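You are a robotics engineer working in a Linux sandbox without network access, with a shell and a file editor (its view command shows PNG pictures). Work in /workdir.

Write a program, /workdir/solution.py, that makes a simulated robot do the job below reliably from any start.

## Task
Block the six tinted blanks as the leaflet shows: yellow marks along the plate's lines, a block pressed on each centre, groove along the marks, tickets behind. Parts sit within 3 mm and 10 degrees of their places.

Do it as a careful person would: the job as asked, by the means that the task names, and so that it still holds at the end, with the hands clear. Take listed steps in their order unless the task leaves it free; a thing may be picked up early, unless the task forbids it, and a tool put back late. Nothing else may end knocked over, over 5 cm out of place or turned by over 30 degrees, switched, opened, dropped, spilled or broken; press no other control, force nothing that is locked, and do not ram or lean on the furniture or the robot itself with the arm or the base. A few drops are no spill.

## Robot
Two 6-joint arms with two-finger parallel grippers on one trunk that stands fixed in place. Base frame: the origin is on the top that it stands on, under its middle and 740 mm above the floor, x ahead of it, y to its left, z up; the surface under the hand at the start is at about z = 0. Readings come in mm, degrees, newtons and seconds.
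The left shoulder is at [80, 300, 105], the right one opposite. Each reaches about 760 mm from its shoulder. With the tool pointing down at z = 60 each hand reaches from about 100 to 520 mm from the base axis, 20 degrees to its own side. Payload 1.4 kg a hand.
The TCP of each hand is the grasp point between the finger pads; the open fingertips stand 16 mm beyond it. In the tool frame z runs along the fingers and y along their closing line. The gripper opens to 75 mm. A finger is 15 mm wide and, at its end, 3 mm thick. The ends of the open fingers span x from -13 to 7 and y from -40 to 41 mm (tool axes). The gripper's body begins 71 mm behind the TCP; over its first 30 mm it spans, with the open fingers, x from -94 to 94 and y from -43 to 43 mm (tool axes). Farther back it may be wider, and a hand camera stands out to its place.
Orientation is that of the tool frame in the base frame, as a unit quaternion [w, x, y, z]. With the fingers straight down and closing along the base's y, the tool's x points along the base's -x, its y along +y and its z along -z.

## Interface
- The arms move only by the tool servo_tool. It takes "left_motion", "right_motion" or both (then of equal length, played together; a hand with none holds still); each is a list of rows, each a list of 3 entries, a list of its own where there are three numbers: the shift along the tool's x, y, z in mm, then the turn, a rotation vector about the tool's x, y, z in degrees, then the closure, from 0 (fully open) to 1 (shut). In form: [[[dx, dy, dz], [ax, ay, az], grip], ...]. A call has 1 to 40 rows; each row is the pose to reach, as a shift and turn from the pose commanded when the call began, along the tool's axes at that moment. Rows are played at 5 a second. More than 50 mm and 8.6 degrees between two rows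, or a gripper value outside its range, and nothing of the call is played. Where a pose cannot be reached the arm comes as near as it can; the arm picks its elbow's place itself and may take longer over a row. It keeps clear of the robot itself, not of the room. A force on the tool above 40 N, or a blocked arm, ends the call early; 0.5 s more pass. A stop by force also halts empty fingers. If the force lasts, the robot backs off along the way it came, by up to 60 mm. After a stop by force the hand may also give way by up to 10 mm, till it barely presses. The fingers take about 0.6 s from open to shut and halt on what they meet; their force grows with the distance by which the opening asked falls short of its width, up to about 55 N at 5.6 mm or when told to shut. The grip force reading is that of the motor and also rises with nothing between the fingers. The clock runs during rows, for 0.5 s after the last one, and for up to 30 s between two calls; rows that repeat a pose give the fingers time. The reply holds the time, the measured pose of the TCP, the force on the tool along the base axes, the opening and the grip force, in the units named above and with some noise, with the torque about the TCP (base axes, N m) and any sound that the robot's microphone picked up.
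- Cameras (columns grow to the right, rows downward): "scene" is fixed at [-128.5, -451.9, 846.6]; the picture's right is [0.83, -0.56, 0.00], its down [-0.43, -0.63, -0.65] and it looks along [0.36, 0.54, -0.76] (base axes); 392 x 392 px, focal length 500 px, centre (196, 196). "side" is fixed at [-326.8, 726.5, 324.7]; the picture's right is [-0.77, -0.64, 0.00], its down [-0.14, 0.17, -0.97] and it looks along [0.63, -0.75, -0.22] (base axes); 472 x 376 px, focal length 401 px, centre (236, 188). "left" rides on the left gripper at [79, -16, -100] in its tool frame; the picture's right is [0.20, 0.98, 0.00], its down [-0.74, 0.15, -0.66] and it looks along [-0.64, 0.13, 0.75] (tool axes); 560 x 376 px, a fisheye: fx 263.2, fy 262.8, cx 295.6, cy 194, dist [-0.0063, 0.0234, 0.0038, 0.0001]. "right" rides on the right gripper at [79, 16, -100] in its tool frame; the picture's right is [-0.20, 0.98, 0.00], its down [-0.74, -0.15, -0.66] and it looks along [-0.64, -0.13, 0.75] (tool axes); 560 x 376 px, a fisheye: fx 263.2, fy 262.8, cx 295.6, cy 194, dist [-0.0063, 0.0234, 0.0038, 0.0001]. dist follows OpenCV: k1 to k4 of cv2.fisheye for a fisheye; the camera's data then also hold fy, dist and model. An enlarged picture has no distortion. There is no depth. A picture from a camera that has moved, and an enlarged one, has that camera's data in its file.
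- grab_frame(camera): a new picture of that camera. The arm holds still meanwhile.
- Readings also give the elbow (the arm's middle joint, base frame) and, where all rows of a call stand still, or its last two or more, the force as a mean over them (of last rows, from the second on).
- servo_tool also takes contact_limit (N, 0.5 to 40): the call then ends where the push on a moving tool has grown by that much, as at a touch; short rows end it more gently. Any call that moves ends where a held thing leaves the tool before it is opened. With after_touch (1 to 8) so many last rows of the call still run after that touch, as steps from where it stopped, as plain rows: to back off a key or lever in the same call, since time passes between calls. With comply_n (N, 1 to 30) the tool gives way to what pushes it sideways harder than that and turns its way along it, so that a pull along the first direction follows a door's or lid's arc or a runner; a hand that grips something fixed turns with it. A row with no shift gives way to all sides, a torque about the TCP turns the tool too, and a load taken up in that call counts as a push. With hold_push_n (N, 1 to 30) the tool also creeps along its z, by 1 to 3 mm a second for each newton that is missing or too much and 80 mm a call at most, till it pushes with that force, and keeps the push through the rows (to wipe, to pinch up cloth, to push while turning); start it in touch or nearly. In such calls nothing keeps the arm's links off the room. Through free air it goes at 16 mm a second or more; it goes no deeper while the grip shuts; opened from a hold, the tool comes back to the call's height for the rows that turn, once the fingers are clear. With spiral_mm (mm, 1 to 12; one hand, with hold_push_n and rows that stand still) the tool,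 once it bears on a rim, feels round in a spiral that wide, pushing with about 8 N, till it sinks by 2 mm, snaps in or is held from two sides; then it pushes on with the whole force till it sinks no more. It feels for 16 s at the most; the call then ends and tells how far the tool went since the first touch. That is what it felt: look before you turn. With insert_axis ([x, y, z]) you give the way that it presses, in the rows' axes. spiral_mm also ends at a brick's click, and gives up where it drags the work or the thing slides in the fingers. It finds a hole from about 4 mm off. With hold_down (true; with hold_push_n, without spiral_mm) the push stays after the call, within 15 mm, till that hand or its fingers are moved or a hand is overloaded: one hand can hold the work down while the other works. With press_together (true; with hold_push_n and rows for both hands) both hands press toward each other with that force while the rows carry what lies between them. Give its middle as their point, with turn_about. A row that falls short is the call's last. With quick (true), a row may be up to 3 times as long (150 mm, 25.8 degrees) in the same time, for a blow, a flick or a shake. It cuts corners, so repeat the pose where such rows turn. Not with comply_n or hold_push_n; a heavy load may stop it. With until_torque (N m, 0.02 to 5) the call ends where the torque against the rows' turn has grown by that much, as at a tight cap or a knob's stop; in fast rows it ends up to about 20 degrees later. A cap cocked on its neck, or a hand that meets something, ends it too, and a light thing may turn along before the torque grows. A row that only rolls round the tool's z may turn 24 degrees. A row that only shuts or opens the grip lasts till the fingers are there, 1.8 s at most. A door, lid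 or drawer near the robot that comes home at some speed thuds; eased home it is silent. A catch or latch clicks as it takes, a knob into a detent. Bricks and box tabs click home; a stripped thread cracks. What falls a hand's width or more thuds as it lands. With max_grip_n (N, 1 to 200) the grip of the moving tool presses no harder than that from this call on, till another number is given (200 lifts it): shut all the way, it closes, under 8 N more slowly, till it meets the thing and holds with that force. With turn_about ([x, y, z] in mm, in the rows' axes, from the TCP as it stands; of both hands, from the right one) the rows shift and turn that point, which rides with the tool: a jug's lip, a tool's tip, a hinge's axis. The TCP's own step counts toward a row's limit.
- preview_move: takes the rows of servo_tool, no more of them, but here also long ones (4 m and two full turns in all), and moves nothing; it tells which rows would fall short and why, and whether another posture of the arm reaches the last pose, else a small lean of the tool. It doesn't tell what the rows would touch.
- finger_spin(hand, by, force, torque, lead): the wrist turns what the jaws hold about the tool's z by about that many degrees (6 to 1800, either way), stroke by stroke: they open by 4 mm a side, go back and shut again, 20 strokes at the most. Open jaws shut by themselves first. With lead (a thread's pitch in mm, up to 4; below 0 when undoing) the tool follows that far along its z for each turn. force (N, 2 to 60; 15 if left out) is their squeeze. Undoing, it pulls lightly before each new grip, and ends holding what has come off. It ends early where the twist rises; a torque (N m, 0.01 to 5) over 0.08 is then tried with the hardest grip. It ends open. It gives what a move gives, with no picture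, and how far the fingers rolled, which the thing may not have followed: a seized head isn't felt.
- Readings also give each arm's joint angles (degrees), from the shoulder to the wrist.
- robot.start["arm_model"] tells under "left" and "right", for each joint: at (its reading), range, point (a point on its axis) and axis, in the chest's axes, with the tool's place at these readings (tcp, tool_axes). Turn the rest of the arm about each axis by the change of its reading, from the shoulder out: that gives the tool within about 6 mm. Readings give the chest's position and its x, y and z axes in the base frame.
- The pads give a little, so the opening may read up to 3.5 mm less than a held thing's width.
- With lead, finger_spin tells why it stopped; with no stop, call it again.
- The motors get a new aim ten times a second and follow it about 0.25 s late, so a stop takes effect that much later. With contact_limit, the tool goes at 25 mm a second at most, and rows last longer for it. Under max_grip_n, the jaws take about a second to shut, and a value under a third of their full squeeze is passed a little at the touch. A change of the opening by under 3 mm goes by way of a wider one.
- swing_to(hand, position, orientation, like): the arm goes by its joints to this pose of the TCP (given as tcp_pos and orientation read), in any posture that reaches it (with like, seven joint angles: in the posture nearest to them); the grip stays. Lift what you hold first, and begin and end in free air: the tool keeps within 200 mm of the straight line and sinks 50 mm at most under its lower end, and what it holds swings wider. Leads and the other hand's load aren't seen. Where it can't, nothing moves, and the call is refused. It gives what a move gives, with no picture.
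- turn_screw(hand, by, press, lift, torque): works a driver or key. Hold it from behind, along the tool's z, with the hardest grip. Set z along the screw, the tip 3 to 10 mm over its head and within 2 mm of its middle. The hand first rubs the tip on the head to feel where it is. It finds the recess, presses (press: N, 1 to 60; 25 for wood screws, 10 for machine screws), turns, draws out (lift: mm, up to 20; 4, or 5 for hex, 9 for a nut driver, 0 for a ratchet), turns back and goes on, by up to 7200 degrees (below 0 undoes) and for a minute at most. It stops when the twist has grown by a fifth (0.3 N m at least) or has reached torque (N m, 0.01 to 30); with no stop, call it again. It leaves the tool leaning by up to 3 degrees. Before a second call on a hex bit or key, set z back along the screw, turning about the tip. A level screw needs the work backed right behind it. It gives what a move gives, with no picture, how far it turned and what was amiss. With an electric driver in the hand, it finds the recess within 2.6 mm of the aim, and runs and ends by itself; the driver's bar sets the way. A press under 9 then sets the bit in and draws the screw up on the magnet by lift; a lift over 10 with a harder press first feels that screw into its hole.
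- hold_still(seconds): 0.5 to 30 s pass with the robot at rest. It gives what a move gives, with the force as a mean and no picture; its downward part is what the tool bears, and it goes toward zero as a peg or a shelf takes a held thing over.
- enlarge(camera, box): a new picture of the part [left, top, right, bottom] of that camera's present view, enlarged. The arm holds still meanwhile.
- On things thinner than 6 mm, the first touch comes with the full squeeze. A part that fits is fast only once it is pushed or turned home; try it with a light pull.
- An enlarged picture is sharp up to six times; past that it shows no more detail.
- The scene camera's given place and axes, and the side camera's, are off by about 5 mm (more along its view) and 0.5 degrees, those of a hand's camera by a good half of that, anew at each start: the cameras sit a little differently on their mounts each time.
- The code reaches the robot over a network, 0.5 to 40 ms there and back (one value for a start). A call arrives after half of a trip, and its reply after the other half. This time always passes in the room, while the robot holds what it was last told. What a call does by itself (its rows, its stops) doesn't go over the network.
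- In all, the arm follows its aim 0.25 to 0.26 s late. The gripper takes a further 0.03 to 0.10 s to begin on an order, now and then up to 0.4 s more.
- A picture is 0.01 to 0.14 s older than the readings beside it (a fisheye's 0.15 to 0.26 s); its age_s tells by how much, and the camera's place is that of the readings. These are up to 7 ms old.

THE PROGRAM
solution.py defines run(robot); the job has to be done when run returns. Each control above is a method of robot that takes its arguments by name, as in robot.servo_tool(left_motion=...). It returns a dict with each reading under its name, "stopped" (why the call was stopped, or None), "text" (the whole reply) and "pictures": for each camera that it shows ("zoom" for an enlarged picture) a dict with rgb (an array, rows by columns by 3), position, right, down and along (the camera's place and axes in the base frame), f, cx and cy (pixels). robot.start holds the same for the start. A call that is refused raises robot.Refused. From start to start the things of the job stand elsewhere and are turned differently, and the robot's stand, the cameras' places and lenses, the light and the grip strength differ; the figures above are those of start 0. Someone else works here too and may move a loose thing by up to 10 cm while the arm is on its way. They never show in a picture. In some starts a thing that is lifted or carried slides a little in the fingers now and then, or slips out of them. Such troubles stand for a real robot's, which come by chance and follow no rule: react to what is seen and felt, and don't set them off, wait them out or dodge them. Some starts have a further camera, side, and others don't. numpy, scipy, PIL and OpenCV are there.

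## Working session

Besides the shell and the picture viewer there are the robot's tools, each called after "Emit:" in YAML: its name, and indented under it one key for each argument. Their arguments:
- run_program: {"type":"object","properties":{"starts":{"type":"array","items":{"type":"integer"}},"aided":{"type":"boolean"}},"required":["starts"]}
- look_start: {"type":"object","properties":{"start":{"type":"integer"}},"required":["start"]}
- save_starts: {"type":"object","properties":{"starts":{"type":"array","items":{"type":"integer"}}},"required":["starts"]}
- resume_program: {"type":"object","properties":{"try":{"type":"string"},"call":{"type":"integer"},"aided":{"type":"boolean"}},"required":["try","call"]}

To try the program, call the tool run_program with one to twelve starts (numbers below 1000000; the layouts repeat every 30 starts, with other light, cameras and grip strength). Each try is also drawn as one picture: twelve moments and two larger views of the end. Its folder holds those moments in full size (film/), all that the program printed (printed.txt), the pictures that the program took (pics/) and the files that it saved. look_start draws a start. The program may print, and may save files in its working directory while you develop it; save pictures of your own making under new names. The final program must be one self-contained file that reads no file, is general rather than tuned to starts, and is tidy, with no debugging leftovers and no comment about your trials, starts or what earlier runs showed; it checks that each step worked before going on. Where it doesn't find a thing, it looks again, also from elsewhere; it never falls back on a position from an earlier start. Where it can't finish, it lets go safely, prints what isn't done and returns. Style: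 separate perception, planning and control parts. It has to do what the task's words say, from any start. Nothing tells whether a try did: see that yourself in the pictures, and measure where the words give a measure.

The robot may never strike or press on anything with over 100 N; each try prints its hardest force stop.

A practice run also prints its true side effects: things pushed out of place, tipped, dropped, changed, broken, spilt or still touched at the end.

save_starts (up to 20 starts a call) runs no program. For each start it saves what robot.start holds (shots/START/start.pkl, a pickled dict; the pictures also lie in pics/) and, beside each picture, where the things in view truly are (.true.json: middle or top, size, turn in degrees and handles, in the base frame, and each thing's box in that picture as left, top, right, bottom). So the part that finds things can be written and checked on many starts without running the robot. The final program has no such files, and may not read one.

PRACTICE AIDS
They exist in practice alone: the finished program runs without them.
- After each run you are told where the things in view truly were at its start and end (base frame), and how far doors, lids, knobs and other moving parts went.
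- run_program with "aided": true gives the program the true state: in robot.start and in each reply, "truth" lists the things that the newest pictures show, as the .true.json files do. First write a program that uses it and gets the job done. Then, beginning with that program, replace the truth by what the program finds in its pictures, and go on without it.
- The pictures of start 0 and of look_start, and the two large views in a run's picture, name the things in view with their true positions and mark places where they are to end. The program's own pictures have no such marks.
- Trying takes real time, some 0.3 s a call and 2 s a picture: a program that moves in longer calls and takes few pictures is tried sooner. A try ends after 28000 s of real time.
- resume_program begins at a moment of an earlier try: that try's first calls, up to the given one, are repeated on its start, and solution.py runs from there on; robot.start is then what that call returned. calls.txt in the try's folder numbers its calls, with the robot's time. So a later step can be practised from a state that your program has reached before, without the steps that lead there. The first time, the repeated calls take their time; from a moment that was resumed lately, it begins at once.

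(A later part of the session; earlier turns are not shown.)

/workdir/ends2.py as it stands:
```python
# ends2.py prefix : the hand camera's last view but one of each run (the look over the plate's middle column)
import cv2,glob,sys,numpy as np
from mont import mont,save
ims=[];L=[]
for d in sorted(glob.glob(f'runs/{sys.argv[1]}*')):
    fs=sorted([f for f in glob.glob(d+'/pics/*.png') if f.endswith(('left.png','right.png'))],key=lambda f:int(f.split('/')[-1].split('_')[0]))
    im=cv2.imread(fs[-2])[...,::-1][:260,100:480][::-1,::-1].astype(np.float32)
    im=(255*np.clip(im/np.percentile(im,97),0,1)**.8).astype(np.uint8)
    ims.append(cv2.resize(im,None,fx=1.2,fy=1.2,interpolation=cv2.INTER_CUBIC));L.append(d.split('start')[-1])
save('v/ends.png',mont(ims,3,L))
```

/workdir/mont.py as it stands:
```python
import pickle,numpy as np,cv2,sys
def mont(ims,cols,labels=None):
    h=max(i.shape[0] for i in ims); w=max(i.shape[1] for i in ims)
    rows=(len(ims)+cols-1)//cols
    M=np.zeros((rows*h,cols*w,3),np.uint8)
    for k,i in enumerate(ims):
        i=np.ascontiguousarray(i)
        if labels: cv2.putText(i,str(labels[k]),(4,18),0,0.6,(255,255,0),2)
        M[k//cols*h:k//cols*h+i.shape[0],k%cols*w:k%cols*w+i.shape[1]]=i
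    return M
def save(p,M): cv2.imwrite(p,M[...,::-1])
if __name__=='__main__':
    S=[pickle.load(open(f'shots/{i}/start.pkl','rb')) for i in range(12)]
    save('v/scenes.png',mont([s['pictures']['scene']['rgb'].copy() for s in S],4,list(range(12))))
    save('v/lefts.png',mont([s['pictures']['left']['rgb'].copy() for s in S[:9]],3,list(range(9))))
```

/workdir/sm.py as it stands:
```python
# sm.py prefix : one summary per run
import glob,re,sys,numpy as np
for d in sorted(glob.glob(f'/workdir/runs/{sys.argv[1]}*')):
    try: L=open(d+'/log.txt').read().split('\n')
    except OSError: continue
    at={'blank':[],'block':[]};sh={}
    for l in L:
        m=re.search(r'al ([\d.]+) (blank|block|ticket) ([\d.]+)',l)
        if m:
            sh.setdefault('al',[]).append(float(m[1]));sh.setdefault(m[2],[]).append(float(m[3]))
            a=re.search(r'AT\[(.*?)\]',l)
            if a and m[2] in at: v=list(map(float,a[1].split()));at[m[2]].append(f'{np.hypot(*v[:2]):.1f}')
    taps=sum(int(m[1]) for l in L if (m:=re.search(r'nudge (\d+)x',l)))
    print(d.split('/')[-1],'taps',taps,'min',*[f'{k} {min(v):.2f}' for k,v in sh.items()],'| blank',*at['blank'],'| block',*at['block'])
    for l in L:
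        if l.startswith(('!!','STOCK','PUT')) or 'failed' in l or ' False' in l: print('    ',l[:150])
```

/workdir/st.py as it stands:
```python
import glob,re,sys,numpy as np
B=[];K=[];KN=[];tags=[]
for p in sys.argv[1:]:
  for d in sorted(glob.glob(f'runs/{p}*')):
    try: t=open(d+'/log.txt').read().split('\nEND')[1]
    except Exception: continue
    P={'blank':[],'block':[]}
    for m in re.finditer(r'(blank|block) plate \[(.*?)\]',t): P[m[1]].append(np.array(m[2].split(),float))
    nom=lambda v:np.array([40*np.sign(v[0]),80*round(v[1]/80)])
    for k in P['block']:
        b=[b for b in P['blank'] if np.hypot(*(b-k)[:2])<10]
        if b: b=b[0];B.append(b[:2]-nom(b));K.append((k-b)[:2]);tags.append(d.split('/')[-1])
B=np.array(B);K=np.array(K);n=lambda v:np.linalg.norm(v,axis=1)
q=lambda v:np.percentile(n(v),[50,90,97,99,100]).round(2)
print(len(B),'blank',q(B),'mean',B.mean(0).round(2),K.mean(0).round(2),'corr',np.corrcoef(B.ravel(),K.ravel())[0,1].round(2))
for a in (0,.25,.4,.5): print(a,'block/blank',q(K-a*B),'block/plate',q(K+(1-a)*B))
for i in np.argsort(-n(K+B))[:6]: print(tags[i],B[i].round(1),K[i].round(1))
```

Emit:
run_program:
  starts: [305,335,358,361,372,373,374,375,376,378,379,380]

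```text
start 305: the program ran to its end; ended at 740 s after 733 calls; force stops 0; side effects: none; picture: runs/041_start305/film.png
truly, at the start (base frame, mm): tinted blank middle [229.0, 226.0, 24.0], turned -51.0 degrees; edging block middle [210.0, 301.0, 16.0], turned -86.0 degrees; tinted blank middle [338.0, -150.0, 24.0], turned -146.0 degrees; edging block middle [127.0, -224.0, 16.0], turned 142.0 degrees; job ticket middle [412.0, 302.0, 33.0], turned -86.0 degrees; tinted blank middle [169.0, -131.0, 24.0], turned -16.0 degrees; edging block middle [255.0, 304.0, 16.0], turned -86.0 degrees; tinted blank middle [314.0, 231.0, 24.0], turned -111.0 degrees; edging block middle [175.0, -225.0, 16.0], turned 163.0 degrees; job ticket middle [447.0, 304.0, 33.0], turned -86.0 degrees; tinted blank middle [399.0, 236.0, 24.0], turned -26.0 degrees; edging block middle [300.0, 307.0, 16.0], turned -86.0 degrees; tinted blank middle [254.0, -141.0, 24.0], turned -76.0 degrees; edging block middle [235.0, -216.0, 16.0], turned -96.0 degrees; job ticket middle [342.0, 298.0, 33.0], turned -86.0 degrees; nose piece middle [401.0, -355.0, 14.0], turned -90.0 degrees
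truly, at the end (base frame, mm): tinted blank middle [342.0, 115.0, 26.0], turned -90.0 degrees; edging block middle [262.0, -46.0, 36.0], turned 88.0 degrees; tinted blank middle [263.0, 114.0, 26.0], turned 90.0 degrees; edging block middle [342.0, -45.0, 36.0], turned 88.0 degrees; job ticket middle [403.0, 115.0, 35.0], turned -90.0 degrees; tinted blank middle [342.0, 35.0, 26.0], turned -90.0 degrees; edging block middle [262.0, 35.0, 36.0], turned -90.0 degrees; tinted blank middle [262.0, 36.0, 26.0], turned -90.0 degrees; edging block middle [342.0, 115.0, 36.0], turned -88.0 degrees; job ticket middle [403.0, 36.0, 35.0], turned -90.0 degrees; tinted blank middle [341.0, -45.0, 26.0], turned 89.0 degrees; edging block middle [264.0, 114.0, 36.0], turned 90.0 degrees; tinted blank middle [262.0, -45.0, 26.0], turned 89.0 degrees; edging block middle [342.0, 37.0, 36.0], turned 90.0 degrees; job ticket middle [404.0, -44.0, 35.0], turned -90.0 degrees; blank board middle [321.0, 266.0, 11.0], turned -86.0 degrees
truly, parts that move: teal right temple turns from 0 (shut) to 89 (open) degrees: 0 at the start, 0 to 0 on the way, 0 at the end
Trying again for the block on the back green blank: the right arm stopped: right hand out of reach, approached as far as the arm can

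start 335: the program ran to its end; ended at 703 s after 733 calls; force stops 0; side effects: none; picture: runs/041_start335/film.png
truly, at the start (base frame, mm): tinted blank middle [229.0, 226.0, 24.0], turned -51.0 degrees; edging block middle [210.0, 301.0, 16.0], turned -86.0 degrees; tinted blank middle [338.0, -150.0, 24.0], turned -146.0 degrees; edging block middle [127.0, -224.0, 16.0], turned 142.0 degrees; job ticket middle [412.0, 302.0, 33.0], turned -86.0 degrees; tinted blank middle [169.0, -131.0, 24.0], turned -16.0 degrees; edging block middle [255.0, 304.0, 16.0], turned -86.0 degrees; tinted blank middle [314.0, 231.0, 24.0], turned -111.0 degrees; edging block middle [175.0, -225.0, 16.0], turned 163.0 degrees; job ticket middle [447.0, 304.0, 33.0], turned -86.0 degrees; tinted blank middle [399.0, 236.0, 24.0], turned -26.0 degrees; edging block middle [300.0, 307.0, 16.0], turned -86.0 degrees; tinted blank middle [254.0, -141.0, 24.0], turned -76.0 degrees; edging block middle [235.0, -216.0, 16.0], turned -96.0 degrees; job ticket middle [342.0, 298.0, 33.0], turned -86.0 degrees; nose piece middle [401.0, -355.0, 14.0], turned -90.0 degrees
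truly, at the end (base frame, mm): tinted blank middle [342.0, 115.0, 26.0], turned -90.0 degrees; edging block middle [263.0, -46.0, 36.0], turned 89.0 degrees; tinted blank middle [264.0, 115.0, 26.0], turned 90.0 degrees; edging block middle [343.0, -45.0, 36.0], turned -91.0 degrees; job ticket middle [403.0, 116.0, 35.0], turned -90.0 degrees; tinted blank middle [342.0, 35.0, 26.0], turned -90.0 degrees; edging block middle [264.0, 114.0, 36.0], turned 90.0 degrees; tinted blank middle [263.0, 36.0, 26.0], turned -91.0 degrees; edging block middle [342.0, 115.0, 36.0], turned -89.0 degrees; job ticket middle [403.0, 36.0, 35.0], turned -90.0 degrees; tinted blank middle [342.0, -45.0, 26.0], turned 90.0 degrees; edging block middle [262.0, 36.0, 36.0], turned -91.0 degrees; tinted blank middle [262.0, -45.0, 26.0], turned 89.0 degrees; edging block middle [342.0, 35.0, 36.0], turned 90.0 degrees; job ticket middle [403.0, -44.0, 35.0], turned -90.0 degrees; left safety lens middle [238.0, -354.0, 23.0], turned -90.0 degrees
truly, parts that move: teal right temple turns from 0 (shut) to 89 (open) degrees: 0 at the start, 0 to 0 on the way, 0 at the end

start 358: the program ran to its end; ended at 730 s after 768 calls; force stops 0; side effects: none; picture: runs/041_start358/film.png
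truly, at the start (base frame, mm): tinted blank middle [274.0, 233.0, 24.0], turned -56.0 degrees; edging block middle [260.0, 311.0, 16.0], turned -91.0 degrees; tinted blank middle [333.0, -148.0, 24.0], turned -148.0 degrees; edging block middle [140.0, -200.0, 16.0], turned -98.0 degrees; job ticket middle [462.0, 296.0, 33.0], turned -91.0 degrees; tinted blank middle [165.0, -126.0, 24.0], turned -18.0 degrees; edging block middle [305.0, 310.0, 16.0], turned -91.0 degrees; tinted blank middle [359.0, 232.0, 24.0], turned -116.0 degrees; edging block middle [184.0, -206.0, 16.0], turned -98.0 degrees; job ticket middle [497.0, 295.0, 33.0], turned -91.0 degrees; tinted blank middle [444.0, 231.0, 24.0], turned -31.0 degrees; edging block middle [350.0, 309.0, 16.0], turned -91.0 degrees; tinted blank middle [249.0, -137.0, 24.0], turned -78.0 degrees; edging block middle [229.0, -212.0, 16.0], turned -98.0 degrees; job ticket middle [392.0, 297.0, 33.0], turned -91.0 degrees; blank board middle [370.0, 266.0, 11.0], turned -91.0 degrees
truly, at the end (base frame, mm): tinted blank middle [312.0, 115.0, 26.0], turned -90.0 degrees; edging block middle [312.0, 115.0, 36.0], turned -90.0 degrees; tinted blank middle [393.0, 114.0, 26.0], turned -90.0 degrees; edging block middle [392.0, 115.0, 36.0], turned 90.0 degrees; job ticket middle [453.0, 116.0, 35.0], turned -90.0 degrees; tinted blank middle [392.0, 35.0, 26.0], turned -85.0 degrees; edging block middle [312.0, -45.0, 36.0], turned 89.0 degrees; tinted blank middle [312.0, 36.0, 26.0], turned -90.0 degrees; edging block middle [391.0, 35.0, 36.0], turned 95.0 degrees; job ticket middle [453.0, 36.0, 35.0], turned -90.0 degrees; tinted blank middle [312.0, -45.0, 26.0], turned -91.0 degrees; edging block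 middle [312.0, 36.0, 36.0], turned -90.0 degrees; tinted blank middle [393.0, -46.0, 26.0], turned -90.0 degrees; edging block middle [393.0, -46.0, 36.0], turned 90.0 degrees; job ticket middle [453.0, -44.0, 35.0], turned -90.0 degrees; blank board middle [369.0, 266.0, 11.0], turned -91.0 degrees
truly, parts that move: teal right temple turns from 0 (shut) to 89 (open) degrees: 0 at the start, 0 to 0 on the way, 0 at the end

start 361: the program ran to its end; ended at 592 s after 627 calls; force stops 0; side effects: none; picture: runs/041_start361/film.png
truly, at the start (base frame, mm): tinted blank middle [231.0, 219.0, 24.0], turned -58.0 degrees; edging block middle [210.0, 313.0, 16.0], turned 164.0 degrees; tinted blank middle [419.0, -167.0, 24.0], turned -142.0 degrees; edging block middle [231.0, -237.0, 16.0], turned -92.0 degrees; job ticket middle [421.0, 274.0, 33.0], turned -93.0 degrees; tinted blank middle [249.0, -160.0, 24.0], turned -12.0 degrees; edging block middle [265.0, 294.0, 16.0], turned -93.0 degrees; tinted blank middle [316.0, 214.0, 24.0], turned -118.0 degrees; edging block middle [276.0, -238.0, 16.0], turned -92.0 degrees; job ticket middle [456.0, 272.0, 33.0], turned -93.0 degrees; tinted blank middle [401.0, 210.0, 24.0], turned -33.0 degrees; edging block middle [319.0, 303.0, 16.0], turned 91.0 degrees; tinted blank middle [334.0, -164.0, 24.0], turned -72.0 degrees; edging block middle [321.0, -240.0, 16.0], turned -92.0 degrees; job ticket middle [352.0, 278.0, 33.0], turned -93.0 degrees; nose piece middle [401.0, -355.0, 14.0], turned -90.0 degrees
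truly, at the end (base frame, mm): tinted blank middle [342.0, 116.0, 26.0], turned -91.0 degrees; edging block middle [262.0, 114.0, 36.0], turned 89.0 degrees; tinted blank middle [262.0, 114.0, 26.0], turned -90.0 degrees; edging block middle [342.0, 35.0, 36.0], turned 89.0 degrees; job ticket middle [403.0, 116.0, 35.0], turned -90.0 degrees; tinted blank middle [263.0, 34.0, 26.0], turned 90.0 degrees; edging block middle [262.0, -45.0, 36.0], turned -92.0 degrees; tinted blank middle [342.0, 35.0, 26.0], turned -91.0 degrees; edging block middle [342.0, -45.0, 36.0], turned -90.0 degrees; job ticket middle [403.0, 35.0, 35.0], turned -90.0 degrees; tinted blank middle [263.0, -45.0, 26.0], turned -91.0 degrees; edging block middle [263.0, 34.0, 36.0], turned 90.0 degrees; tinted blank middle [341.0, -45.0, 26.0], turned -90.0 degrees; edging block middle [341.0, 115.0, 36.0], turned -91.0 degrees; job ticket middle [403.0, -45.0, 35.0], turned -90.0 degrees; blank board middle [327.0, 248.0, 11.0], turned -93.0 degrees
truly, parts that move: teal right temple turns from 0 (shut) to 89 (open) degrees: 0 at the start, 0 to 0 on the way, 0 at the end

start 372: the program ran to its end; ended at 714 s after 811 calls; force stops 0; side effects: none; picture: runs/041_start372/film.png
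truly, at the start (base frame, mm): tinted blank middle [282.0, 213.0, 24.0], turned -50.0 degrees; edging block middle [260.0, 289.0, 16.0], turned -85.0 degrees; tinted blank middle [377.0, -148.0, 24.0], turned -145.0 degrees; edging block middle [187.0, -210.0, 16.0], turned -95.0 degrees; job ticket middle [462.0, 295.0, 33.0], turned -85.0 degrees; tinted blank middle [208.0, -134.0, 24.0], turned -15.0 degrees; edging block middle [305.0, 293.0, 16.0], turned -85.0 degrees; tinted blank middle [366.0, 221.0, 24.0], turned -110.0 degrees; edging block middle [229.0, -232.0, 16.0], turned -144.0 degrees; job ticket middle [497.0, 298.0, 33.0], turned -85.0 degrees; tinted blank middle [451.0, 229.0, 24.0], turned -25.0 degrees; edging block middle [350.0, 297.0, 16.0], turned -85.0 degrees; tinted blank middle [293.0, -141.0, 24.0], turned -75.0 degrees; edging block middle [276.0, -217.0, 16.0], turned -95.0 degrees; job ticket middle [393.0, 289.0, 33.0], turned -85.0 degrees; blank board middle [373.0, 256.0, 11.0], turned -85.0 degrees
truly, at the end (base frame, mm): tinted blank middle [393.0, 116.0, 26.0], turned -90.0 degrees; edging block middle [312.0, 115.0, 36.0], turned -90.0 degrees; tinted blank middle [313.0, 114.0, 26.0], turned -90.0 degrees; edging block middle [393.0, 115.0, 36.0], turned -90.0 degrees; job ticket middle [453.0, 116.0, 35.0], turned -90.0 degrees; tinted blank middle [393.0, 36.0, 26.0], turned -92.0 degrees; edging block middle [313.0, -45.0, 36.0], turned 88.0 degrees; tinted blank middle [312.0, 36.0, 26.0], turned -90.0 degrees; edging block middle [393.0, -45.0, 36.0], turned 90.0 degrees; job ticket middle [453.0, 36.0, 35.0], turned -90.0 degrees; tinted blank middle [314.0, -45.0, 26.0], turned -91.0 degrees; edging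 block middle [312.0, 36.0, 36.0], turned -90.0 degrees; tinted blank middle [392.0, -46.0, 26.0], turned -90.0 degrees; edging block middle [395.0, 35.0, 37.0], turned -97.0 degrees; job ticket middle [453.0, -44.0, 35.0], turned -90.0 degrees; blank board middle [373.0, 256.0, 11.0], turned -85.0 degrees
truly, parts that move: teal right temple turns from 0 (shut) to 89 (open) degrees: 0 at the start, 0 to 0 on the way, 0 at the end
Looking again for the block on the back brown blank
Looking again for the block on the back brown blank
Looking again for the block on the back brown blank
Not done: the block on the back brown blank

start 373: the program ran to its end; ended at 570 s after 618 calls; force stops 0; side effects: none; picture: runs/041_start373/film.png
truly, at the start (base frame, mm): tinted blank middle [239.0, 379.0, 24.0], turned -56.0 degrees; edging block middle [210.0, 449.0, 16.0], turned -47.0 degrees; tinted blank middle [268.0, -18.0, 24.0], turned -140.0 degrees; edging block middle [83.0, -95.0, 16.0], turned -90.0 degrees; job ticket middle [427.0, 441.0, 33.0], turned -91.0 degrees; tinted blank middle [98.0, -18.0, 24.0], turned -10.0 degrees; edging block middle [270.0, 455.0, 16.0], turned -91.0 degrees; tinted blank middle [324.0, 378.0, 24.0], turned -116.0 degrees; edging block middle [128.0, -95.0, 16.0], turned -90.0 degrees; job ticket middle [462.0, 441.0, 33.0], turned -91.0 degrees; tinted blank middle [409.0, 376.0, 24.0], turned -31.0 degrees; edging block middle [315.0, 455.0, 16.0], turned -91.0 degrees; tinted blank middle [183.0, -18.0, 24.0], turned -70.0 degrees; edging block middle [173.0, -95.0, 16.0], turned -90.0 degrees; job ticket middle [357.0, 442.0, 33.0], turned -91.0 degrees; teal right temple middle [200.0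, 629.0, 7.0], turned to 0.0 degrees (shut 0.0, open 89.0)
truly, at the end (base frame, mm): tinted blank middle [263.0, 264.0, 26.0], turned -91.0 degrees; edging block middle [263.0, 264.0, 36.0], turned -91.0 degrees; tinted blank middle [342.0, 264.0, 26.0], turned -90.0 degrees; edging block middle [343.0, 265.0, 36.0], turned -89.0 degrees; job ticket middle [404.0, 264.0, 35.0], turned -90.0 degrees; tinted blank middle [344.0, 185.0, 26.0], turned 92.0 degrees; edging block middle [263.0, 185.0, 36.0], turned 88.0 degrees; tinted blank middle [262.0, 186.0, 26.0], turned 90.0 degrees; edging block middle [344.0, 184.0, 36.0], turned -88.0 degrees; job ticket middle [403.0, 184.0, 35.0], turned -90.0 degrees; tinted blank middle [262.0, 105.0, 26.0], turned -90.0 degrees; edging block middle [262.0, 106.0, 36.0], turned -90.0 degrees; tinted blank middle [342.0, 105.0, 26.0], turned -90.0 degrees; edging block middle [342.0, 105.0, 36.0], turned -90.0 degrees; job ticket middle [403.0, 105.0, 35.0], turned -90.0 degrees; frame front middle [301.0, -385.0, 28.0], turned -90.0 degrees
truly, parts that move: teal right temple turns from 0 (shut) to 89 (open) degrees: 0 at the start, 0 to 0 on the way, 0 at the end

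start 374: the program ran to its end; ended at 586 s after 646 calls; force stops 0; side effects: none; picture: runs/041_start374/film.png
truly, at the start (base frame, mm): tinted blank middle [117.0, 559.0, 24.0], turned -52.0 degrees; edging block middle [98.0, 635.0, 16.0], turned -87.0 degrees; tinted blank middle [345.0, 199.0, 24.0], turned -130.0 degrees; edging block middle [175.0, 92.0, 16.0], turned -80.0 degrees; job ticket middle [301.0, 632.0, 33.0], turned -87.0 degrees; tinted blank middle [177.0, 170.0, 24.0], turned 0.0 degrees; edging block middle [134.0, 643.0, 16.0], turned 105.0 degrees; tinted blank middle [202.0, 563.0, 24.0], turned -112.0 degrees; edging block middle [220.0, 99.0, 16.0], turned -80.0 degrees; job ticket middle [336.0, 634.0, 33.0], turned -87.0 degrees; tinted blank middle [286.0, 567.0, 24.0], turned -27.0 degrees; edging block middle [188.0, 639.0, 16.0], turned -87.0 degrees; tinted blank middle [261.0, 184.0, 24.0], turned -60.0 degrees; edging block middle [264.0, 107.0, 16.0], turned -80.0 degrees; job ticket middle [231.0, 629.0, 33.0], turned -87.0 degrees; leaflet middle [540.0, 346.0, 133.0], turned -90.0 degrees
truly, at the end (base frame, mm): tinted blank middle [212.0, 464.0, 26.0], turned -90.0 degrees; edging block middle [214.0, 305.0, 36.0], turned -90.0 degrees; tinted blank middle [292.0, 465.0, 26.0], turned -90.0 degrees; edging block middle [292.0, 466.0, 36.0], turned -91.0 degrees; job ticket middle [353.0, 464.0, 35.0], turned -90.0 degrees; tinted blank middle [212.0, 385.0, 26.0], turned 89.0 degrees; edging block middle [212.0, 466.0, 36.0], turned 89.0 degrees; tinted blank middle [292.0, 384.0, 26.0], turned -90.0 degrees; edging block middle [292.0, 385.0, 36.0], turned -90.0 degrees; job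 ticket middle [353.0, 384.0, 35.0], turned -90.0 degrees; tinted blank middle [292.0, 305.0, 26.0], turned -90.0 degrees; edging block middle [214.0, 385.0, 36.0], turned -91.0 degrees; tinted blank middle [212.0, 305.0, 26.0], turned 90.0 degrees; edging block middle [292.0, 306.0, 36.0], turned -90.0 degrees; job ticket middle [353.0, 304.0, 35.0], turned -90.0 degrees; right frame hinge middle [266.0, -254.0, 42.0], turned to 0.0 degrees (shut 0.0, open 80.0)
truly, parts that move: right frame hinge turns from 0 (shut) to 80 (open) degrees: 0 at the start, 0 to 0 on the way, 0 at the end
Trying again for the block on the front grey blank: the fingers missed the red block

start 375: the program ran to its end; ended at 643 s after 668 calls; force stops 0; side effects: none; picture: runs/041_start375/film.png
truly, at the start (base frame, mm): tinted blank middle [231.0, 260.0, 24.0], turned -50.0 degrees; edging block middle [210.0, 336.0, 16.0], turned -85.0 degrees; tinted blank middle [462.0, -116.0, 24.0], turned -142.0 degrees; edging block middle [275.0, -188.0, 16.0], turned -92.0 degrees; job ticket middle [412.0, 341.0, 33.0], turned -85.0 degrees; tinted blank middle [292.0, -112.0, 24.0], turned -12.0 degrees; edging block middle [255.0, 339.0, 16.0], turned -85.0 degrees; tinted blank middle [316.0, 267.0, 24.0], turned -110.0 degrees; edging block middle [320.0, -189.0, 16.0], turned -92.0 degrees; job ticket middle [447.0, 344.0, 33.0], turned -85.0 degrees; tinted blank middle [401.0, 275.0, 24.0], turned -25.0 degrees; edging block middle [299.0, 343.0, 16.0], turned -85.0 degrees; tinted blank middle [377.0, -114.0, 24.0], turned -72.0 degrees; edging block middle [365.0, -191.0, 16.0], turned -92.0 degrees; job ticket middle [342.0, 335.0, 33.0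], turned -85.0 degrees; right safety lens middle [358.0, -306.0, 23.0], turned -90.0 degrees
truly, at the end (base frame, mm): tinted blank middle [393.0, 166.0, 26.0], turned -90.0 degrees; edging block middle [313.0, 5.0, 36.0], turned -90.0 degrees; tinted blank middle [312.0, 165.0, 26.0], turned -90.0 degrees; edging block middle [393.0, 86.0, 36.0], turned -91.0 degrees; job ticket middle [453.0, 165.0, 35.0], turned -90.0 degrees; tinted blank middle [393.0, 85.0, 26.0], turned -91.0 degrees; edging block middle [311.0, 86.0, 36.0], turned -90.0 degrees; tinted blank middle [312.0, 86.0, 26.0], turned -90.0 degrees; edging block middle [393.0, 166.0, 36.0], turned -90.0 degrees; job ticket middle [454.0, 85.0, 35.0], turned -90.0 degrees; tinted blank middle [392.0, 6.0, 26.0], turned 90.0 degrees; edging block middle [311.0, 165.0, 36.0], turned -90.0 degrees; tinted blank middle [313.0, 4.0, 26.0], turned -89.0 degrees; edging block middle [392.0, 4.0, 36.0], turned 90.0 degrees; job ticket middle [453.0, 6.0, 35.0], turned -89.0 degrees; blank board middle [321.0, 302.0, 11.0], turned -85.0 degrees
truly, parts that move: left frame hinge turns from 0 (shut) to 80 (open) degrees: 0 at the start, 0 to 0 on the way, 0 at the end; teal right temple turns from 0 (shut) to 89 (open) degrees: 0 at the start, 0 to 0 on the way, 0 at the end

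start 376: the program ran to its end; ended at 619 s after 674 calls; force stops 0; side effects: none; picture: runs/041_start376/film.png
truly, at the start (base frame, mm): tinted blank middle [275.0, 361.0, 24.0], turned -53.0 degrees; edging block middle [258.0, 437.0, 16.0], turned -88.0 degrees; tinted blank middle [430.0, -20.0, 24.0], turned -143.0 degrees; edging block middle [248.0, -101.0, 16.0], turned -79.0 degrees; job ticket middle [460.0, 432.0, 33.0], turned -88.0 degrees; tinted blank middle [260.0, -11.0, 24.0], turned -13.0 degrees; edging block middle [303.0, 439.0, 16.0], turned -88.0 degrees; tinted blank middle [360.0, 364.0, 24.0], turned -113.0 degrees; edging block middle [286.0, -90.0, 16.0], turned -93.0 degrees; job ticket middle [495.0, 433.0, 33.0], turned -88.0 degrees; tinted blank middle [445.0, 366.0, 24.0], turned -28.0 degrees; edging block middle [350.0, 451.0, 16.0], turned 24.0 degrees; tinted blank middle [345.0, -16.0, 24.0], turned -73.0 degrees; edging block middle [331.0, -92.0, 16.0], turned -93.0 degrees; job ticket middle [390.0, 430.0, 33.0], turned -88.0 degrees; left frame hinge middle [366.0, -316.0, 42.0], turned to 0.0 degrees (shut 0.0, open 80.0)
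truly, at the end (base frame, mm): tinted blank middle [312.0, 265.0, 26.0], turned -90.0 degrees; edging block middle [312.0, 266.0, 36.0], turned -90.0 degrees; tinted blank middle [393.0, 266.0, 26.0], turned -90.0 degrees; edging block middle [392.0, 266.0, 36.0], turned -90.0 degrees; job ticket middle [453.0, 265.0, 35.0], turned -90.0 degrees; tinted blank middle [392.0, 185.0, 26.0], turned 90.0 degrees; edging block middle [311.0, 186.0, 36.0], turned -90.0 degrees; tinted blank middle [312.0, 185.0, 26.0], turned -90.0 degrees; edging block middle [393.0, 185.0, 36.0], turned 90.0 degrees; job ticket middle [453.0, 186.0, 35.0], turned -90.0 degrees; tinted blank middle [313.0, 106.0, 26.0], turned -91.0 degrees; edging block middle [313.0, 107.0, 36.0], turned -92.0 degrees; tinted blank middle [392.0, 105.0, 26.0], turned -90.0 degrees; edging block middle [392.0, 106.0, 36.0], turned -91.0 degrees; job ticket middle [453.0, 104.0, 35.0], turned -90.0 degrees; frame front middle [351.0, -385.0, 28.0], turned -90.0 degrees
truly, parts that move: left frame hinge turns from 0 (shut) to 80 (open) degrees: 0 at the start, 0 to 0 on the way, 0 at the end; teal right temple turns from 0 (shut) to 89 (open) degrees: 0 at the start, 0 to 0 on the way, 0 at the end

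start 378: the program ran to its end; ended at 583 s after 608 calls; force stops 0; side effects: none; picture: runs/041_start378/film.png
truly, at the start (base frame, mm): tinted blank middle [226.0, 283.0, 24.0], turned -59.0 degrees; edging block middle [216.0, 360.0, 16.0], turned -94.0 degrees; tinted blank middle [406.0, -94.0, 24.0], turned -142.0 degrees; edging block middle [218.0, -164.0, 16.0], turned -92.0 degrees; job ticket middle [417.0, 335.0, 33.0], turned -94.0 degrees; tinted blank middle [236.0, -88.0, 24.0], turned -12.0 degrees; edging block middle [261.0, 357.0, 16.0], turned -94.0 degrees; tinted blank middle [311.0, 277.0, 24.0], turned -119.0 degrees; edging block middle [263.0, -166.0, 16.0], turned -92.0 degrees; job ticket middle [452.0, 333.0, 33.0], turned -94.0 degrees; tinted blank middle [395.0, 271.0, 24.0], turned -34.0 degrees; edging block middle [306.0, 354.0, 16.0], turned -94.0 degrees; tinted blank middle [321.0, -91.0, 24.0], turned -72.0 degrees; edging block middle [305.0, -154.0, 16.0], turned 4.0 degrees; job ticket middle [347.0, 340.0, 33.0], turned -94.0 degrees; nose piece middle [401.0, -305.0, 14.0], turned -90.0 degrees
truly, at the end (base frame, mm): tinted blank middle [262.0, 165.0, 26.0], turned -91.0 degrees; edging block middle [262.0, 166.0, 36.0], turned -91.0 degrees; tinted blank middle [343.0, 164.0, 26.0], turned -90.0 degrees; edging block middle [342.0, 165.0, 36.0], turned 90.0 degrees; job ticket middle [403.0, 165.0, 35.0], turned -90.0 degrees; tinted blank middle [342.0, 85.0, 26.0], turned -90.0 degrees; edging block middle [262.0, 85.0, 36.0], turned -90.0 degrees; tinted blank middle [263.0, 85.0, 26.0], turned -90.0 degrees; edging block middle [341.0, 84.0, 36.0], turned 91.0 degrees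; job ticket middle [403.0, 85.0, 35.0], turned -90.0 degrees; tinted blank middle [263.0, 6.0, 26.0], turned -91.0 degrees; edging block middle [263.0, 6.0, 36.0], turned -91.0 degrees; tinted blank middle [342.0, 6.0, 26.0], turned 90.0 degrees; edging block middle [342.0, 5.0, 36.0], turned -91.0 degrees; job ticket middle [404.0, 5.0, 35.0], turned -90.0 degrees; left safety lens middle [238.0, -304.0, 23.0], turned -90.0 degrees
truly, parts that move: left frame hinge turns from 0 (shut) to 80 (open) degrees: 0 at the start, 0 to 0 on the way, 0 at the end; teal right temple turns from 0 (shut) to 89 (open) degrees: 0 at the start, 0 to 0 on the way, 0 at the end; teal left temple turns from 0 (shut) to 89 (open) degrees: 0 at the start, 0 to 0 on the way, 0 at the end

start 379: the program ran to its end; ended at 616 s after 671 calls; force stops 0; side effects: none; picture: runs/041_start379/film.png
truly, at the start (base frame, mm): tinted blank middle [242.0, 289.0, 24.0], turned -59.0 degrees; edging block middle [232.0, 366.0, 16.0], turned -94.0 degrees; tinted blank middle [459.0, -130.0, 24.0], turned -139.0 degrees; edging block middle [275.0, -209.0, 16.0], turned -89.0 degrees; job ticket middle [433.0, 340.0, 33.0], turned -94.0 degrees; tinted blank middle [289.0, -132.0, 24.0], turned -9.0 degrees; edging block middle [277.0, 363.0, 16.0], turned -94.0 degrees; tinted blank middle [326.0, 282.0, 24.0], turned -119.0 degrees; edging block middle [320.0, -209.0, 16.0], turned -89.0 degrees; job ticket middle [468.0, 337.0, 33.0], turned -94.0 degrees; tinted blank middle [411.0, 276.0, 24.0], turned -34.0 degrees; edging block middle [309.0, 356.0, 16.0], turned 81.0 degrees; tinted blank middle [374.0, -131.0, 24.0], turned -69.0 degrees; edging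 block middle [365.0, -208.0, 16.0], turned -89.0 degrees; job ticket middle [363.0, 345.0, 33.0], turned -94.0 degrees; right safety lens middle [358.0, -306.0, 23.0], turned -90.0 degrees
truly, at the end (base frame, mm): tinted blank middle [393.0, 165.0, 26.0], turned -90.0 degrees; edging block middle [313.0, 165.0, 36.0], turned -90.0 degrees; tinted blank middle [313.0, 164.0, 26.0], turned -90.0 degrees; edging block middle [394.0, 84.0, 36.0], turned -90.0 degrees; job ticket middle [453.0, 164.0, 35.0], turned -90.0 degrees; tinted blank middle [393.0, 85.0, 26.0], turned 90.0 degrees; edging block middle [313.0, 86.0, 36.0], turned -90.0 degrees; tinted blank middle [313.0, 86.0, 26.0], turned -90.0 degrees; edging block middle [394.0, 166.0, 36.0], turned -91.0 degrees; job ticket middle [453.0, 84.0, 35.0], turned -90.0 degrees; tinted blank middle [312.0, 6.0, 26.0], turned -91.0 degrees; edging block middle [313.0, 6.0, 36.0], turned 89.0 degrees; tinted blank middle [393.0, 5.0, 26.0], turned -90.0 degrees; edging block middle [393.0, 5.0, 36.0], turned 91.0 degrees; job ticket middle [453.0, 4.0, 35.0], turned -90.0 degrees; blank board middle [338.0, 315.0, 11.0], turned -94.0 degrees
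truly, parts that move: left frame hinge turns from 0 (shut) to 80 (open) degrees: 0 at the start, 0 to 0 on the way, 0 at the end; teal right temple turns from 0 (shut) to 89 (open) degrees: 0 at the start, 0 to 0 on the way, 0 at the end

start 380: the program ran to its end; ended at 632 s after 673 calls; force stops 0; side effects: none; picture: runs/041_start380/film.png
truly, at the start (base frame, mm): tinted blank middle [243.0, 275.0, 24.0], turned -59.0 degrees; edging block middle [234.0, 352.0, 16.0], turned -94.0 degrees; tinted blank middle [367.0, -132.0, 24.0], turned -149.0 degrees; edging block middle [173.0, -180.0, 16.0], turned -99.0 degrees; job ticket middle [435.0, 326.0, 33.0], turned -94.0 degrees; tinted blank middle [199.0, -106.0, 24.0], turned -19.0 degrees; edging block middle [279.0, 349.0, 16.0], turned -94.0 degrees; tinted blank middle [328.0, 268.0, 24.0], turned -119.0 degrees; edging block middle [220.0, -176.0, 16.0], turned -139.0 degrees; job ticket middle [469.0, 323.0, 33.0], turned -94.0 degrees; tinted blank middle [413.0, 262.0, 24.0], turned -34.0 degrees; edging block middle [324.0, 346.0, 16.0], turned -94.0 degrees; tinted blank middle [283.0, -119.0, 24.0], turned -79.0 degrees; edging block middle [261.0, -194.0, 16.0], turned -99.0 degrees; job ticket middle [365.0, 331.0, 33.0], turned -94.0 degrees; nose piece middle [401.0, -305.0, 14.0], turned -90.0 degrees
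truly, at the end (base frame, mm): tinted blank middle [262.0, 165.0, 26.0], turned -90.0 degrees; edging block middle [262.0, 165.0, 36.0], turned -90.0 degrees; tinted blank middle [342.0, 165.0, 26.0], turned -90.0 degrees; edging block middle [343.0, 84.0, 36.0], turned -90.0 degrees; job ticket middle [403.0, 166.0, 35.0], turned -90.0 degrees; tinted blank middle [342.0, 86.0, 26.0], turned 89.0 degrees; edging block middle [262.0, 86.0, 36.0], turned -90.0 degrees; tinted blank middle [262.0, 86.0, 26.0], turned -90.0 degrees; edging block middle [343.0, 165.0, 36.0], turned -89.0 degrees; job ticket middle [402.0, 86.0, 35.0], turned -90.0 degrees; tinted blank middle [263.0, 7.0, 26.0], turned -91.0 degrees; edging block middle [262.0, 6.0, 36.0], turned -91.0 degrees; tinted blank middle [343.0, 6.0, 26.0], turned 89.0 degrees; edging block middle [343.0, 6.0, 36.0], turned 89.0 degrees; job ticket middle [403.0, 6.0, 35.0], turned -90.0 degrees; blank board middle [340.0, 301.0, 11.0], turned -94.0 degrees
truly, parts that move: left frame hinge turns from 0 (shut) to 80 (open) degrees: 0 at the start, 0 to 0 on the way, 0 at the end; teal right temple turns from 0 (shut) to 89 (open) degrees: 0 at the start, 0 to 0 on the way, 0 at the end; teal left temple turns from 0 (shut) to 89 (open) degrees: 0 at the start, 0 to 0 on the way, 0 at the end
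Trying again for the block on the back grey blank: the fingers missed the blue block
```

```bash
cd /workdir; python3 sm.py 041; python3 st.py 041; python3 ends2.py 041
```

```text
041_start305 taps 96 min al 0.64 blank 0.85 block 0.77 ticket 0.68 | blank 1.0 0.5 0.9 0.9 1.6 1.3 | block 0.7 0.5 1.3 0.6 0.3 0.4
     !! MEETS #386 left (True, True) [128 -219 20]
     !! TIGHT #386 left [128 -219 32]
     !! MEETS #387 left (True, True) [129 -219 20]
     !! TIGHT #387 left [129 -219 32]
     !! MEETS #388 left (True, True) [130 -220 20]
     !! TIGHT #388 left [130 -220 32]
     !! setback #483 the right arm stopped: right hand out of reach, approached as far as the arm can
     STOCK #485 ['block'] [127 -222]
     !! MOOR #485 right
     !! MEETS #489 left (True, True) [109 -162 133]
     !! MEETS #498 left (True, True) [130 -218 20]
     !! TIGHT #498 left [130 -218 32]
     !! MEETS #499 left (True, True) [127 -217 20]
     !! TIGHT #499 left [127 -217 32]
041_start335 taps 76 min al 0.73 blank 0.83 block 0.79 ticket 0.72 | blank 0.9 0.9 0.4 1.2 0.6 0.2 | block 0.5 0.4 0.4 1.0 0.9 0.9
     STOCK #36 ['block', 'ticket'] []
     !! MEETS #530 right (True, True) [126 -221 19]
     !! TIGHT #530 right [126 -221 31]
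041_start358 taps 137 min al 0.65 blank 0.74 block 0.76 ticket 0.80 | blank 1.3 1.4 1.0 0.8 0.9 0.8 | block 0.4 0.2 0.5 1.5 0.7 0.7
     !! MEETS #418 left (True, True) [140 -200 20]
     !! TIGHT #418 left [140 -200 32]
     !! MEETS #476 left (True, True) [141 -201 20]
     !! TIGHT #476 left [141 -201 32]
041_start361 taps 56 min al 0.69 blank 0.80 block 0.74 ticket 0.74 | blank 0.9 1.4 0.9 0.4 0.9 0.2 | block 1.2 0.6 0.4 0.4 0.2 1.2
041_start372 taps 85 min al 0.71 blank 0.83 block 0.70 ticket 0.73 | blank 0.7 1.4 0.6 1.1 0.6 0.9 | block 0.8 0.2 0.7 1.1 0.4 3.4
     !! REVIEW #515 ['the block on the back brown blank']
     STOCK #515 ['block', 'ticket'] []
     !! REVIEW #567 ['the block on the back brown blank']
     STOCK #567 ['block', 'ticket'] []
     !! REVIEW #774 ['the block on the back brown blank']
     STOCK #774 ['block'] []
041_start373 taps 37 min al 0.69 blank 0.82 block 0.82 ticket 0.78 | blank 1.2 0.9 1.1 1.2 0.7 0.4 | block 1.2 1.1 0.4 0.9 0.9 0.8
041_start374 taps 37 min al 0.65 blank 0.85 block 0.84 ticket 0.81 | blank 1.0 1.4 0.8 1.2 1.3 0.8 | block 1.2 1.2 1.1 0.8 0.5 0.5
     STOCK #39 ['ticket'] []
     !! setback #303 the fingers missed the red block
     STOCK #305 ['block'] [95 639]
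041_start375 taps 80 min al 0.63 blank 0.84 block 0.69 ticket 0.82 | blank 1.8 1.3 1.1 0.7 0.6 0.6 | block 0.9 0.6 0.1 0.4 0.5 1.1
041_start376 taps 91 min al 0.68 blank 0.80 block 0.74 ticket 0.82 | blank 0.7 1.2 1.4 0.7 1.0 0.6 | block 0.4 0.4 1.7 0.3 0.8 0.7
041_start378 taps 43 min al 0.70 blank 0.81 block 0.75 ticket 0.90 | blank 0.9 0.5 0.3 0.9 1.4 0.8 | block 0.1 0.7 0.5 0.9 0.9 0.3
041_start379 taps 85 min al 0.68 blank 0.79 block 0.73 ticket 0.74 | blank 0.3 0.6 0.8 0.8 1.3 0.4 | block 0.1 0.5 0.5 1.1 1.8 0.7
041_start380 taps 51 min al 0.72 blank 0.79 block 0.72 ticket 0.79 | blank 0.8 0.4 0.4 1.4 1.0 0.8 | block 0.8 0.4 0.7 1.7 0.7 0.4
     !! setback #383 the fingers missed the blue block
     STOCK #385 ['block'] [173 -180]
72 blank [1.   1.43 1.69 1.75 1.81] mean [-0.5   0.02] [ 0.09 -0.11] corr -0.4
0 block/blank [0.64 1.1  1.26 2.   3.4 ] block/plate [1.   1.49 1.7  2.29 2.94]
0.25 block/blank [0.82 1.3  1.51 2.19 3.59] block/plate [0.8  1.26 1.42 2.14 3.  ]
0.4 block/blank [0.93 1.42 1.69 2.31 3.72] block/plate [0.7  1.12 1.31 2.05 3.05]
0.5 block/blank [0.98 1.59 1.8  2.39 3.81] block/plate [0.65 1.08 1.27 2.   3.1 ]
041_start372 [0.3 1.4] [ 2.5 -2.3]
041_start358 [-0.9 -0.3] [-1.  -0.4]
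041_start375 [-1.   0.5] [-0.5  0.3]
041_start305 [-1.4 -0.4] [ 0.5 -1. ]
041_start375 [-1.4 -0.1] [-0.2 -0.3]
041_start378 [-1.   0.4] [-0.3 -1.2]
```

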